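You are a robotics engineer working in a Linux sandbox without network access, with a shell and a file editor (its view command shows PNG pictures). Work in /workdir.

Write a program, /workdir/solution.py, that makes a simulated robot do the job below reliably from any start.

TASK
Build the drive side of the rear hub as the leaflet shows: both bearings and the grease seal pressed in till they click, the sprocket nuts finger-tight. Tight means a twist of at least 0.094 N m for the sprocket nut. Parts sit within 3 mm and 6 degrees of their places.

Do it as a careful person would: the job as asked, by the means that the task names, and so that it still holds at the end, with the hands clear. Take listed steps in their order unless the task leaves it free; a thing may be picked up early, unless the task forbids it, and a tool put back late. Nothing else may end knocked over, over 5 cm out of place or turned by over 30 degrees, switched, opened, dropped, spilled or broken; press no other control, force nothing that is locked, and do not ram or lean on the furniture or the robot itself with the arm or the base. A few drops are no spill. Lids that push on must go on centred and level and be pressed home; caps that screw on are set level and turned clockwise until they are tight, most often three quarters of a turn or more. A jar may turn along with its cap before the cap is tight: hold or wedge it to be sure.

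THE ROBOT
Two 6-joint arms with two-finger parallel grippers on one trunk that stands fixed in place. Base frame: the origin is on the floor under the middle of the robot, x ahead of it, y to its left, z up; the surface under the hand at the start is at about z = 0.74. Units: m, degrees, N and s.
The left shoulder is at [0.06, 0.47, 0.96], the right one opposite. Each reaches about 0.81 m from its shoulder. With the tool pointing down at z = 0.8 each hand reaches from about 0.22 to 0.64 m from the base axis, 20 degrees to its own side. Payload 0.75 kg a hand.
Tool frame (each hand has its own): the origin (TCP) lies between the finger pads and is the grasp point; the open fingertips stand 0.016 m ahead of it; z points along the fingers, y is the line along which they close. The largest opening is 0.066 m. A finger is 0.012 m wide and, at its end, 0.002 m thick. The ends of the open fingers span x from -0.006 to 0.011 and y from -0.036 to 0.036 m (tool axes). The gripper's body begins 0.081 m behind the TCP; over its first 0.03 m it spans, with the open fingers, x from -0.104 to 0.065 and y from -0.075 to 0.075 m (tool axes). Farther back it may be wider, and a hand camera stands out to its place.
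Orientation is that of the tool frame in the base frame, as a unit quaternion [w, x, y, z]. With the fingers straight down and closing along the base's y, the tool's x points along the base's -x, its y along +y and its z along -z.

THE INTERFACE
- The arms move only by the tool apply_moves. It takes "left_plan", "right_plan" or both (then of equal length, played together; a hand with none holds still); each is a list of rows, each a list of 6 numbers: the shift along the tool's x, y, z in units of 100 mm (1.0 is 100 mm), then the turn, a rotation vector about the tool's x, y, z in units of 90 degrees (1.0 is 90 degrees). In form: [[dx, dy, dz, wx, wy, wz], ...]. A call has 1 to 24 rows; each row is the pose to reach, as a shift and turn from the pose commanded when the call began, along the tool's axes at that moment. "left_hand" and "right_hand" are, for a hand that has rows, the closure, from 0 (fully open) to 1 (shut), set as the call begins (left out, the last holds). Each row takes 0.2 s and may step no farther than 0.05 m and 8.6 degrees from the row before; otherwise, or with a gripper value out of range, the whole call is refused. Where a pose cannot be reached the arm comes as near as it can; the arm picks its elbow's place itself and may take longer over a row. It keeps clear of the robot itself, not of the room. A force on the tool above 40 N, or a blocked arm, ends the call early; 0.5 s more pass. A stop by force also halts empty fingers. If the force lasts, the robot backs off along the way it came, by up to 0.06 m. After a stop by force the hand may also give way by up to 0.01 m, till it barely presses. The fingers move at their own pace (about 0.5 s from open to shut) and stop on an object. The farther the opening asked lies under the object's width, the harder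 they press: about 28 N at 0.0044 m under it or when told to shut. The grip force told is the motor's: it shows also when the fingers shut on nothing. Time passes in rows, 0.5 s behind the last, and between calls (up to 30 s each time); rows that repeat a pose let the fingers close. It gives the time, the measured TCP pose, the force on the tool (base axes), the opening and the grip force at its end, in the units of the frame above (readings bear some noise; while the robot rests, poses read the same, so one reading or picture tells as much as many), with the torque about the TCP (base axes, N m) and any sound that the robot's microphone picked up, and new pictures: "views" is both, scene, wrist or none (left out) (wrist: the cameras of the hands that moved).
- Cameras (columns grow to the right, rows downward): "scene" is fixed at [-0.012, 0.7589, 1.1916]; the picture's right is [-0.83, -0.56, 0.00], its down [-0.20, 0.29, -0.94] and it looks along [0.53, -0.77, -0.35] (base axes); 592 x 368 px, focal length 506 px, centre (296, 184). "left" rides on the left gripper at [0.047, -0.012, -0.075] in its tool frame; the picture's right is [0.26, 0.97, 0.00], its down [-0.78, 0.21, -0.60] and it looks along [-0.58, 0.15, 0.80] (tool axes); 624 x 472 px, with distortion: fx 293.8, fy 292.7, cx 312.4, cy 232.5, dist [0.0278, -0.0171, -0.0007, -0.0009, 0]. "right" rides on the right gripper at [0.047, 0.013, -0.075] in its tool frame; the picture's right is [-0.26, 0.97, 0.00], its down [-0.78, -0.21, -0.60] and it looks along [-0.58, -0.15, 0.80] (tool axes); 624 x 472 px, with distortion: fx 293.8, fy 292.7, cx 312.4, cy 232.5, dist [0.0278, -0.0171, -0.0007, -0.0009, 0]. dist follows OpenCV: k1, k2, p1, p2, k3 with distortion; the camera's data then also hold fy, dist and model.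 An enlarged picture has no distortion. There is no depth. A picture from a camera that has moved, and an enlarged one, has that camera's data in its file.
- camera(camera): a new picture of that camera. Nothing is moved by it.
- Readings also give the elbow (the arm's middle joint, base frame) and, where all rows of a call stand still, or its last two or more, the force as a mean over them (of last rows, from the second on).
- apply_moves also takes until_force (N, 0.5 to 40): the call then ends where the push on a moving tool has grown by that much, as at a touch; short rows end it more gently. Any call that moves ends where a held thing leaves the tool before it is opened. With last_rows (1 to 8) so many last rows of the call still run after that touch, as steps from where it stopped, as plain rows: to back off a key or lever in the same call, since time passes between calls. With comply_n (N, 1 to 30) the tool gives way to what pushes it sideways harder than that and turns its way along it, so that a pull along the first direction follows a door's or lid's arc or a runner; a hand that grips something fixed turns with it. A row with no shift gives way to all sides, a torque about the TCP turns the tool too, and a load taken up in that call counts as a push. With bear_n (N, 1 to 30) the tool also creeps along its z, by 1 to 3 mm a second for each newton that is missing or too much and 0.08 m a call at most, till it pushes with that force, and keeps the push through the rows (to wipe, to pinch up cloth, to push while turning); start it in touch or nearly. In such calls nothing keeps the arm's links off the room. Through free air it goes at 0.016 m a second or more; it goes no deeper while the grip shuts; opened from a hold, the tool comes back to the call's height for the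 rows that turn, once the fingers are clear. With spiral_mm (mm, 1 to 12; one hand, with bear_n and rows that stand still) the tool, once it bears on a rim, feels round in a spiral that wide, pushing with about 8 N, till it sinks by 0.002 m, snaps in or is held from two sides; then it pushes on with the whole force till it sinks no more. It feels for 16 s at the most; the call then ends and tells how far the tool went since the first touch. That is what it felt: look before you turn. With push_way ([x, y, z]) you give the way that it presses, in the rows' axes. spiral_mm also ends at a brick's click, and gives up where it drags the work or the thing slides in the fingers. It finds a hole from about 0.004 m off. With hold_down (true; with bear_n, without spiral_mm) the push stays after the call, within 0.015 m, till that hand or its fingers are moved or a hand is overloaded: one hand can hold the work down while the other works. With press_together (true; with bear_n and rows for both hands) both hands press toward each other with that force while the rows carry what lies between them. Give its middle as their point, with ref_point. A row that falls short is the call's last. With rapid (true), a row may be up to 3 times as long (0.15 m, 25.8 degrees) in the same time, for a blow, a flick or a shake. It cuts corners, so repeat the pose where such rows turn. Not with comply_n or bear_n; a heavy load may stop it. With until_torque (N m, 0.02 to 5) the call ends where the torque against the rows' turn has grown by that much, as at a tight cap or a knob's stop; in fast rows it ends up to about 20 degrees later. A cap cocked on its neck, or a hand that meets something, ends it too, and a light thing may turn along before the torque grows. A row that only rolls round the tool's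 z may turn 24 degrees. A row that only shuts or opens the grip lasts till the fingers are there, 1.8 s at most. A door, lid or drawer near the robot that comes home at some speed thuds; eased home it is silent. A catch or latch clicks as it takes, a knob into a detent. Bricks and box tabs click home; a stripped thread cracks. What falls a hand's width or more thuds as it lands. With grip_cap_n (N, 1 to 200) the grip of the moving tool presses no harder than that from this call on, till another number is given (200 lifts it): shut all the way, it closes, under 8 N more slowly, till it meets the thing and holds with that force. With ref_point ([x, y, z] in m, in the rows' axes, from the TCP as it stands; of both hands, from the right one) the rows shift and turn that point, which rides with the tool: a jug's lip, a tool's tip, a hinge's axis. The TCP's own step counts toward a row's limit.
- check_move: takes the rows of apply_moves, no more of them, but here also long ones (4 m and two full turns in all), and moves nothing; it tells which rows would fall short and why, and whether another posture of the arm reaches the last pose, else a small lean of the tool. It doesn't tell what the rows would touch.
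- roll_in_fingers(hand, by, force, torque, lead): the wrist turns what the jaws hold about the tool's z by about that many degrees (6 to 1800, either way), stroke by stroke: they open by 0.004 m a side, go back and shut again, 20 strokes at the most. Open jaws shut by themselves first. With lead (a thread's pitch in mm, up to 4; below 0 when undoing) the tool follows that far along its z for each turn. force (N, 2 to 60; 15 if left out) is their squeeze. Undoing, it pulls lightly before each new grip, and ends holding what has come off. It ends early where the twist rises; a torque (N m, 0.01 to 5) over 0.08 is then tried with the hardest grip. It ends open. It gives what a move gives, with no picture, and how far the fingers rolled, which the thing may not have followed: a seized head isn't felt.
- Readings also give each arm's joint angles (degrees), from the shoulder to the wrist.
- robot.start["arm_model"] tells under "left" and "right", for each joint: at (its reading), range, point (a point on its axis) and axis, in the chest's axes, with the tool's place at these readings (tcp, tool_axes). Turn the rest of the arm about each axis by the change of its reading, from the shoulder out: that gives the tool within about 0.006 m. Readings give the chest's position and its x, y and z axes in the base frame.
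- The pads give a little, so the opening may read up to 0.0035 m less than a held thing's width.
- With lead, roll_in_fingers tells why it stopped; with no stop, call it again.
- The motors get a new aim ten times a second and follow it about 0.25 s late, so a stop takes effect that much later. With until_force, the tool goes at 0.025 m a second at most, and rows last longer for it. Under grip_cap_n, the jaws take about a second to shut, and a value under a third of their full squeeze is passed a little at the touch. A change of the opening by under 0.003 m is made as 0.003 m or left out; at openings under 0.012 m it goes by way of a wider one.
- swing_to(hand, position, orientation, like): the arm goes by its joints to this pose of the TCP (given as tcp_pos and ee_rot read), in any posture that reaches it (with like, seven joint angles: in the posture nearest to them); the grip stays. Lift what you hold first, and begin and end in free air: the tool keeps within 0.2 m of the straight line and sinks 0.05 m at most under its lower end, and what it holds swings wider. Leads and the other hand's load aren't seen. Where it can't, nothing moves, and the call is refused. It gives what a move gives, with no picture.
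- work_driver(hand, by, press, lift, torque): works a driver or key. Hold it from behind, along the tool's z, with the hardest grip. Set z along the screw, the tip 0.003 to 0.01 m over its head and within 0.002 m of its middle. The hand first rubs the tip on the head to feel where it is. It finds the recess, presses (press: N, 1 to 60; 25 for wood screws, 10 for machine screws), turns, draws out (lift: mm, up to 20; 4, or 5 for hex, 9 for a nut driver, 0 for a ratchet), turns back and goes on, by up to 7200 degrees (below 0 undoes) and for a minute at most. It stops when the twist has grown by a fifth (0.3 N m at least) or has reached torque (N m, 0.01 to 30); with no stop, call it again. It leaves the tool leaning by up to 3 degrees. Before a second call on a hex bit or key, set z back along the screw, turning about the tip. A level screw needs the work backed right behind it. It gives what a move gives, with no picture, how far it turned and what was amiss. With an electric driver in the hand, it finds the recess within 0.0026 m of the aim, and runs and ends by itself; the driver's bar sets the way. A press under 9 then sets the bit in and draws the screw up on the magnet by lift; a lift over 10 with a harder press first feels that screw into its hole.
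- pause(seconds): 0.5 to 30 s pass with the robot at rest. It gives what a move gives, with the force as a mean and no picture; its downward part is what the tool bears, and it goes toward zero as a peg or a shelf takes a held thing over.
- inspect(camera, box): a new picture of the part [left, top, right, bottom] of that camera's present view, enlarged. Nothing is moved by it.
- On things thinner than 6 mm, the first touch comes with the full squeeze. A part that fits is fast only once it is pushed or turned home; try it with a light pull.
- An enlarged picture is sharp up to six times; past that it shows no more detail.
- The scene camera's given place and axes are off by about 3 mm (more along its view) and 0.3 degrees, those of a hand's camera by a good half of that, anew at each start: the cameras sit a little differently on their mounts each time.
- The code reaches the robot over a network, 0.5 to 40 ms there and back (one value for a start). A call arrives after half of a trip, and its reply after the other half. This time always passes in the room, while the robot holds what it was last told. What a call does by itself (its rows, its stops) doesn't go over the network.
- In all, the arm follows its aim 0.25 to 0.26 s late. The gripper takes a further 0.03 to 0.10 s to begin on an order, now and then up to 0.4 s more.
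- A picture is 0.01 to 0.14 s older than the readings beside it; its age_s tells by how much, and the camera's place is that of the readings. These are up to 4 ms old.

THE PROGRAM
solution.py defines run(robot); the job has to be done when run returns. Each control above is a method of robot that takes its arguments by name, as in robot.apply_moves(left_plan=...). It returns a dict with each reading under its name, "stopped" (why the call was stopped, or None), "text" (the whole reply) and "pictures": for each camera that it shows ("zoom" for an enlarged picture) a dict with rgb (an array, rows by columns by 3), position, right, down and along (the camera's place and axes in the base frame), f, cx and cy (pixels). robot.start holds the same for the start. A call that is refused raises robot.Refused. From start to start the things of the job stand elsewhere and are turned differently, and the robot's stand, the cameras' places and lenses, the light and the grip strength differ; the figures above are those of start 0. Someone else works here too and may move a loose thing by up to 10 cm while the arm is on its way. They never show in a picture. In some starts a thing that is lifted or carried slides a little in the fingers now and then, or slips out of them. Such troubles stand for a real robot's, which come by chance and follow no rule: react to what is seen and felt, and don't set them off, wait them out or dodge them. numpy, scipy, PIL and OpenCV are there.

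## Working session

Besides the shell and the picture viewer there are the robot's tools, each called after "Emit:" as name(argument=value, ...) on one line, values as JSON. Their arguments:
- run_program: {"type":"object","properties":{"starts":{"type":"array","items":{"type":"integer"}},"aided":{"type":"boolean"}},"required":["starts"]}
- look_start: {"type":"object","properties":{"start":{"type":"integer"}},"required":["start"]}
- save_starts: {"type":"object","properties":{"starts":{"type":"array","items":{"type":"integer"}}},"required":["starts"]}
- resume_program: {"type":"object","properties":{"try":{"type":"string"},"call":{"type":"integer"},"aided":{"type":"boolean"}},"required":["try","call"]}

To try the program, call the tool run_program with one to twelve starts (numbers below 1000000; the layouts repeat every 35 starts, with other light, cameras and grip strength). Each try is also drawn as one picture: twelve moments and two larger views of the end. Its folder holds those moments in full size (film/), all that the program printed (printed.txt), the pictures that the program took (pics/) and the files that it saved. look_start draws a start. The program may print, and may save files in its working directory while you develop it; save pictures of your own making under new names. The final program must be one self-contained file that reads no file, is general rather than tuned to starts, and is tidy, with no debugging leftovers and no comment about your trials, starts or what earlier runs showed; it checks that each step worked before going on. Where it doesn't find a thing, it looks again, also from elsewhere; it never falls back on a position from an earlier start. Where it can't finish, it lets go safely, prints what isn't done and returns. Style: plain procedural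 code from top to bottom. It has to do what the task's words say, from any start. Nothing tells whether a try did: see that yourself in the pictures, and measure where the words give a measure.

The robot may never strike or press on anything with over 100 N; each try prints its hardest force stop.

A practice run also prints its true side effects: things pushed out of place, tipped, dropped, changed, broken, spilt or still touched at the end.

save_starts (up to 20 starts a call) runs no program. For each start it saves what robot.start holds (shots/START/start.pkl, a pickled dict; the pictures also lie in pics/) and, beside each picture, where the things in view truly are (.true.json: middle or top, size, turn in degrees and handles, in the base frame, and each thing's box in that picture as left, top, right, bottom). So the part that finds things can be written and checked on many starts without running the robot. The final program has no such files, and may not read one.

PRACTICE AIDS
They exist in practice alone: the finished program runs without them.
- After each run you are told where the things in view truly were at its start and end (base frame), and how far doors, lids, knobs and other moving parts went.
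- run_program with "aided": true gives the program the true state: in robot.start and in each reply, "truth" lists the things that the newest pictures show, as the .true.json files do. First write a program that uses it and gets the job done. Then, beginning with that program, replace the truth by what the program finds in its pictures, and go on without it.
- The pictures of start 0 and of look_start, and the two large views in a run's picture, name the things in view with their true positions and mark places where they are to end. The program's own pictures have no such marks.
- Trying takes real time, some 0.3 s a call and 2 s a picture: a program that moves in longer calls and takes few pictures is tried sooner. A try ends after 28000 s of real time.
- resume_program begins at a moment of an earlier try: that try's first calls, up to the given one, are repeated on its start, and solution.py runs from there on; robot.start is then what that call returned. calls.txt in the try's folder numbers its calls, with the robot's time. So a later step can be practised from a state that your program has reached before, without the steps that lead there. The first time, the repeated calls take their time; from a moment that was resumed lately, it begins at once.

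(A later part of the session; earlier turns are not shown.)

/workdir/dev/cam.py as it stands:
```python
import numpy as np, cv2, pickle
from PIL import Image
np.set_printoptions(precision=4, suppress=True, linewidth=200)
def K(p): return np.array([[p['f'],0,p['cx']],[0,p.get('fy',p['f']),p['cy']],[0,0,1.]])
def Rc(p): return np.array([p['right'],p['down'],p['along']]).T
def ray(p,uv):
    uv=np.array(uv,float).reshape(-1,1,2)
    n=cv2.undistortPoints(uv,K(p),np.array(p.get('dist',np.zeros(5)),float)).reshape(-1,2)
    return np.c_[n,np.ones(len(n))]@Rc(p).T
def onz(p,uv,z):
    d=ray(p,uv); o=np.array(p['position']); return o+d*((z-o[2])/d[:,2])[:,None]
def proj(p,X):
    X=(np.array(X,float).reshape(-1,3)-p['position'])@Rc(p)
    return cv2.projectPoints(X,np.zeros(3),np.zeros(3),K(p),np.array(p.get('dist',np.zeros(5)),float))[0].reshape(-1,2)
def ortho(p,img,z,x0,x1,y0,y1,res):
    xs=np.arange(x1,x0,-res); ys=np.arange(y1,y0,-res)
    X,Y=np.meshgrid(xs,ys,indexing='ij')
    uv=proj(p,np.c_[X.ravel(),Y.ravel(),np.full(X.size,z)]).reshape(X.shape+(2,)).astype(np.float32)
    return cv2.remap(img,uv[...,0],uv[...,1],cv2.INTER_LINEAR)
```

```bash
cd /workdir; cat runs/006_start0/printed.txt
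```

```text
time_s: 1.7
left_tcp_pos: [0.4196, 0.1517, 0.9176] []
swing t 1.7 dp [-0.4  1.7 -2.4] dq [-0.19  0.17  0.13  0.24  0.18 -0.18] fk [ 0.1 -0.1  0.8] F [0.9, -0.4, 3.3]
pause t 4.2 dp [-0.7  2.  -3. ] dq [-0.21  0.19  0.2   0.31  0.19 -0.24] fk [ 0.1 -0.2  0.1] F [0.8, 0.7, 3.6]
rad+20 t 4.9 dp [-3.9  3.9 -7.5] dq [-0.07  0.08  1.19  0.14 -0.29 -0.1 ] fk [-0.1  0.6 -0.3] F [-5.7, 5.9, -0.8]
rad-2 t 5.6 dp [-1.8  2.6 -7.8] dq [-0.09  0.55  0.51  0.01 -0.03 -0.04] fk [0.3 0.1 0.3] F [0.0, 0.3, 0.6]
rad-2 t 6.3 dp [-1.1  2.2 -9.1] dq [-0.12  0.85  0.29  0.05  0.01  0.05] fk [ 0.1  0.1 -0. ] F [5.9, -4.4, 1.8]
rad-2 t 7.0 dp [ -0.8   2.  -11.2] dq [-0.13  1.24  0.04  0.09  0.22  0.01] fk [0.3 0.3 0.3] F [7.2, -5.7, -0.5]
rad-2 t 7.7 dp [ -0.9   1.8 -14.1] dq [-0.1   1.6   0.03  0.04  0.12  0.08] fk [-0.   0.9 -0.1] F [7.6, -7.1, -0.3]
rad-2 t 8.4 dp [ -1.3   2.2 -16.1] dq [-0.1   1.8   0.08  0.01  0.13  0.14] fk [ 0.2  0.7 -0.4] F [9.1, -7.5, -1.0]
rad-2 t 9.2 dp [ -1.1   2.3 -15.1] dq [-0.12  1.73 -0.    0.02  0.29  0.11] fk [-0.1 -0.3 -0.2] F [9.3, -7.0, -1.8]
rad-2 t 9.9 dp [ -1.    2.2 -14.8] dq [-0.11  1.75 -0.08  0.02  0.35  0.11] fk [-0.3 -0.1  0.1] F [8.9, -7.4, -2.4]
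rad-2 t 10.6 dp [ -1.4   2.2 -15.6] dq [-0.08  1.77  0.07  0.    0.18  0.16] fk [-0.3  0.4 -0.3] F [8.6, -6.9, -1.8]
rad-24 t 11.3 dp [ -0.6   1.8 -14.6] dq [-0.14  1.76  0.09  0.07 -0.1   0.02] fk [-0.5  0.3 -0.6] F [8.7, -6.6, -1.9]
rad+2 t 12.0 dp [ -2.6   3.5 -15. ] dq [-0.15  1.41  0.67  0.12 -0.2   0.03] fk [-0.1  0.   0.1] F [3.0, -1.9, -3.4]
rad+2 t 12.7 dp [ -3.7   4.6 -13.9] dq [-0.13  0.99  1.07  0.06 -0.31  0.04] fk [ 0.1 -0.3  0.1] F [-1.7, 2.0, -3.3]
rad+2 t 13.4 dp [ -3.6   4.1 -11.3] dq [-0.11  0.72  0.97  0.08 -0.19  0.05] fk [0.  0.  0.1] F [-3.6, 3.1, -2.7]
rad+2 t 14.1 dp [-3.4  4.  -8.6] dq [-0.1   0.36  1.01  0.04 -0.23  0.08] fk [ 0.2 -0.2  0.2] F [-5.6, 5.8, -1.5]
rad+2 t 14.8 dp [-3.6  4.1 -6.9] dq [-0.07  0.12  1.03 -0.02 -0.13  0.11] fk [ 0.2 -0.2  0.3] F [-7.1, 6.2, 0.0]
rad+2 t 15.6 dp [-3.8  3.7 -7.9] dq [-0.01  0.23  1.08 -0.05 -0.29  0.18] fk [0.2 0.2 0.3] F [-7.2, 5.8, -0.8]
rad+2 t 16.3 dp [-3.5  3.4 -7.1] dq [ 0.01  0.17  1.02 -0.12 -0.27  0.24] fk [0.  0.3 0.2] F [-6.3, 6.9, -1.4]
rad+6 t 17.0 dp [-4.   3.4 -7.4] dq [ 0.04  0.17  1.05 -0.07 -0.19  0.24] fk [ 0.2  0.4 -0. ] F [-7.0, 6.0, -0.6]
tan+20 t 17.7 dp [-3.7  2.6 -6.9] dq [ 0.15  0.23  0.87 -0.39 -0.15  0.53] fk [-0.1  0.  -0.3] F [-4.8, 4.3, 0.8]
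tan-2 t 18.4 dp [-2.5  3.8 -6.9] dq [-0.14  0.24  0.86 -0.07 -0.18 -0.06] fk [-0.2  0.2 -0.3] F [-5.7, 4.7, 0.0]
tan-2 t 19.1 dp [-2.4  4.2 -6.9] dq [-0.19  0.2   0.92 -0.07 -0.21  0.01] fk [-0.  -0.  -0.3] F [-3.2, 5.0, 1.5]
tan-2 t 19.9 dp [-2.8  3.6 -7. ] dq [-0.13  0.21  0.94  0.06 -0.27 -0.01] fk [0.7 0.1 0.4] F [-3.2, 4.3, -0.2]
tan-2 t 20.6 dp [-2.5  3.4 -6.7] dq [-0.09  0.26  0.8  -0.11 -0.14  0.13] fk [0.2 0.1 0.1] F [-4.3, 4.1, 1.3]
tan-2 t 21.3 dp [-2.   4.1 -7. ] dq [-0.21  0.26  0.85 -0.05 -0.2  -0.02] fk [ 0.1 -0.2  0.4] F [-5.2, 5.0, -0.1]
tan-2 t 22.0 dp [-2.1  4.  -6.9] dq [-0.18  0.26  0.84 -0.05 -0.18  0.01] fk [ 0.2 -0.1  0.3] F [-3.6, 3.4, 0.9]
tan-2 t 22.7 dp [-2.   3.8 -6.7] dq [-0.23  0.26  0.8   0.12 -0.18 -0.14] fk [-0.1 -0.1  0.1] F [-4.1, 4.3, -0.9]
tan-2 t 23.4 dp [-2.1  3.9 -6.8] dq [-0.23  0.24  0.85  0.13 -0.22 -0.15] fk [0.3 0.3 0.2] F [-4.7, 4.7, -0.2]
tan-24 t 24.1 dp [-4.   3.3 -7.4] dq [ 0.03  0.11  1.17  0.09 -0.41  0.04] fk [-0.1  0.3 -0.1] F [-7.4, 5.9, -1.1]
tan+2 t 24.9 dp [-4.6  1.7 -7.7] dq [ 0.27  0.33  0.87 -0.1  -0.16  0.39] fk [-0.1 -0.3  0.6] F [-7.4, 5.8, -0.5]
tan+2 t 25.6 dp [-4.6  1.6 -7.6] dq [ 0.35  0.31  0.89 -0.35 -0.22  0.62] fk [0.2 0.3 0.4] F [-5.9, 5.0, -1.8]
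tan+2 t 26.3 dp [-4.1  1.9 -7.6] dq [ 0.31  0.35  0.82 -0.45 -0.13  0.52] fk [0.1 0.2 0.4] F [-4.4, 4.2, -0.9]
tan+2 t 27.0 dp [-3.9  1.9 -7.6] dq [ 0.29  0.38  0.78 -0.45 -0.12  0.5 ] fk [-0.1  0.2  0.3] F [-2.1, 1.6, 0.9]
tan+2 t 27.7 dp [-3.5  2.1 -7.4] dq [ 0.16  0.42  0.66 -0.19  0.01  0.21] fk [ 0.1 -0.2 -0.1] F [-1.3, 1.5, 0.7]
tan+2 t 28.4 dp [-3.9  1.  -7.4] dq [ 0.3   0.49  0.55 -0.26  0.05  0.39] fk [ 0.2  0.4 -0.1] F [-2.1, 1.2, 1.0]
tan+2 t 29.1 dp [-3.4  1.5 -7.5] dq [ 0.22  0.5   0.56 -0.22  0.03  0.29] fk [-0.2 -0.1 -0. ] F [-2.6, 1.6, 1.4]
tan+6 t 29.9 dp [-3.5  1.  -7.5] dq [ 0.3   0.49  0.6  -0.37 -0.11  0.57] fk [-0.2 -0.  -0.1] F [-0.7, -0.3, -0.3]
z+20 t 30.6 dp [ -5.4   2.7 -20.9] dq [ 0.25  1.68  1.24 -0.18 -0.5   0.23] fk [-0.1  0.1  0.2] F [-0.1, -0.9, -7.0]
z-2 t 31.3 dp [ -5.2   2.7 -18.1] dq [ 0.23  1.51  0.92 -0.16 -0.    0.2 ] fk [0.2 0.5 0.2] F [0.7, -0.3, -3.7]
z-2 t 32.0 dp [ -4.7   2.3 -15.6] dq [ 0.26  1.34  0.7  -0.29  0.18  0.3 ] fk [0.3 0.3 0.4] F [0.4, -1.6, -1.7]
z-2 t 32.7 dp [ -3.8   1.9 -13.1] dq [ 0.24  1.15  0.55 -0.33  0.15  0.4 ] fk [0.1 0.  0.2] F [3.7, -2.5, -1.0]
z-2 t 33.4 dp [ -2.8   0.9 -10.6] dq [ 0.21  1.01  0.34 -0.2   0.09  0.26] fk [0.1 0.1 0.2] F [2.6, -3.3, 0.2]
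z-2 t 34.1 dp [-1.9 -0.1 -8.2] dq [ 0.19  0.87  0.14 -0.08  0.02  0.17] fk [ 0.   0.4 -0.3] F [4.3, -4.1, 2.1]
z-2 t 34.9 dp [-2.2  0.5 -7.4] dq [ 0.15  0.71  0.22 -0.07  0.11  0.13] fk [-0.2  0.2 -0.5] F [3.9, -4.3, 2.1]
z-2 t 35.6 dp [-1.8  0.2 -5.6] dq [ 0.15  0.49  0.28 -0.09 -0.1   0.11] fk [-0.2  0.2 -0.6] F [1.7, -1.6, 2.4]
z-2 t 36.3 dp [-2.5  0.4 -4.8] dq [ 0.2   0.32  0.37 -0.11 -0.02  0.16] fk [ 0.4  0.  -0.2] F [2.8, -2.3, 3.0]
z-24 t 37.0 dp [-2.1  0.3 -2.6] dq [ 0.19  0.18  0.14 -0.17  0.24  0.19] fk [-0.1 -0.1  0.2] F [0.9, -1.0, 4.4]
z+2 t 37.7 dp [-2.1  0.3 -5. ] dq [ 0.19  0.39  0.33 -0.18 -0.16  0.21] fk [-0.  -0.1  0.2] F [0.0, -0.4, 1.6]
z+2 t 38.4 dp [-2.8  1.2 -7.4] dq [ 0.17  0.52  0.58 -0.21 -0.29  0.2 ] fk [-0.3 -0.1  0.2] F [-0.3, 0.2, 0.4]
z+2 t 39.1 dp [-3.6  1.8 -9.5] dq [ 0.18  0.7   0.66 -0.18 -0.17  0.23] fk [-0.2 -0.1 -0.1] F [-3.0, 2.9, -0.5]
z+2 t 39.8 dp [ -4.5   2.6 -12.1] dq [ 0.17  0.89  0.85 -0.14 -0.19  0.2 ] fk [-0.  -0.2  0.2] F [-1.6, 2.1, -2.8]
z+2 t 40.5 dp [ -5.1   3.2 -14.2] dq [ 0.15  0.98  1.13 -0.08 -0.44  0.19] fk [-0.2 -0.1 -0.1] F [-2.6, 2.6, -3.7]
z+2 t 41.2 dp [ -5.1   3.2 -15.6] dq [ 0.16  1.2   1.02 -0.11 -0.3   0.21] fk [-0.3  0.   0.1] F [-2.0, 2.2, -3.8]
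z+2 t 42.0 dp [ -5.3   3.4 -17.1] dq [ 0.16  1.39  0.98 -0.12 -0.2   0.11] fk [ 0.  -0.3  0.4] F [-1.8, 0.5, -4.9]
z+6 t 42.7 dp [ -5.8   3.8 -19.9] dq [ 0.18  1.6   1.2  -0.18 -0.37  0.28] fk [-0.  -0.1  0.1] F [1.0, -0.7, -5.3]
0.42336112686565947
```

```bash
cd /workdir
cat > dev/prof.py <<'EOF'
import sys; sys.path.insert(0,'/workdir/dev'); sys.path.insert(0,'/workdir')
from cam import *
from scipy import ndimage as ndi, optimize as opt
def load(path):
    d=pickle.load(open(path+'.pkl','rb')); p=dict(d['pic']); p['rgb']=np.array(Image.open(path+'.png')); p['state']=d['state']; p['truth']=d.get('truth'); return p
def grads(p,s=0.8):
    g=np.log(p['rgb'].astype(float).mean(2)+10)
    p['gx']=ndi.gaussian_filter(g,s,order=(0,1)); p['gy']=ndi.gaussian_filter(g,s,order=(1,0))
def circ(c,r,z,n=120):
    a=np.linspace(0,2*np.pi,n,endpoint=False)
    return np.c_[c[0]+r*np.cos(a),c[1]+r*np.sin(a),np.full(n,z)]
def pin(p,X):
    Y=(X-p['position'])@Rc(p); return Y[...,:2]/Y[...,2:]*p['f']+[p['cx'],p['cy']]
def score(p,c,r,z,sh=(0,0),cap=0.03):
    uv=pin(p,circ(c,r,z))+sh; t=np.roll(uv,-1,0)-np.roll(uv,1,0); t/=np.linalg.norm(t,axis=1)[:,None]+1e-9
    gx=ndi.map_coordinates(p['gx'],uv.T[::-1],order=1); gy=ndi.map_coordinates(p['gy'],uv.T[::-1],order=1)
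    return np.minimum(np.abs(gx*t[:,1]-gy*t[:,0]),cap).mean()/cap
EOF
python3 - <<'EOF'
import sys; sys.path.insert(0,'dev')
from prof import *
H={0:(0.54,0),2:(0.54,0.1),5:(0.59,0),7:(0.59,0.15)}
tops={0:(320,40),2:(873-592,71),5:(316,91)}
# spindle top triangulation in the hub frame
A=[];b=[]
for s,uv in tops.items():
    p=load(f'runs/005_start{s}/hub1'); d=ray(p,[uv])[0]; d/=np.linalg.norm(d); o=p['position']-np.r_[H[s],0]
    M=np.eye(3)-np.outer(d,d); A.append(M); b.append(M@o); print(s,p['f'],p['position'],d)
X=np.linalg.lstsq(np.vstack(A),np.concatenate(b),rcond=None)[0]; print(X, np.vstack(A)@X-np.concatenate(b))
p=load('runs/005_start5/hub1'); print(onz(p,[(148,78),(533,110)],0.757))
p=load('runs/005_start2/hub1'); print(onz(p,[(42,187),(460,165)],0.757))
EOF
```

```text
0 3049.8 [-0.012   0.7589  1.1916] [ 0.5506 -0.7695 -0.3237]
2 2462.4 [ 0.4172 -0.6809  1.4399] [ 0.117   0.8059 -0.5803]
5 2227.3 [0.5059 0.5473 1.6425] [ 0.0803 -0.5863 -0.8061]
[-0.0087 -0.0034  0.8769] [-0.0004 -0.0024  0.005   0.001  -0.0016 -0.002  -0.0006  0.004  -0.0029]
[[ 0.6777 -0.0959  0.757 ]
 [ 0.4871 -0.0964  0.757 ]]
[[0.4373 0.1875 0.757 ]
 [0.6269 0.188  0.757 ]]
```

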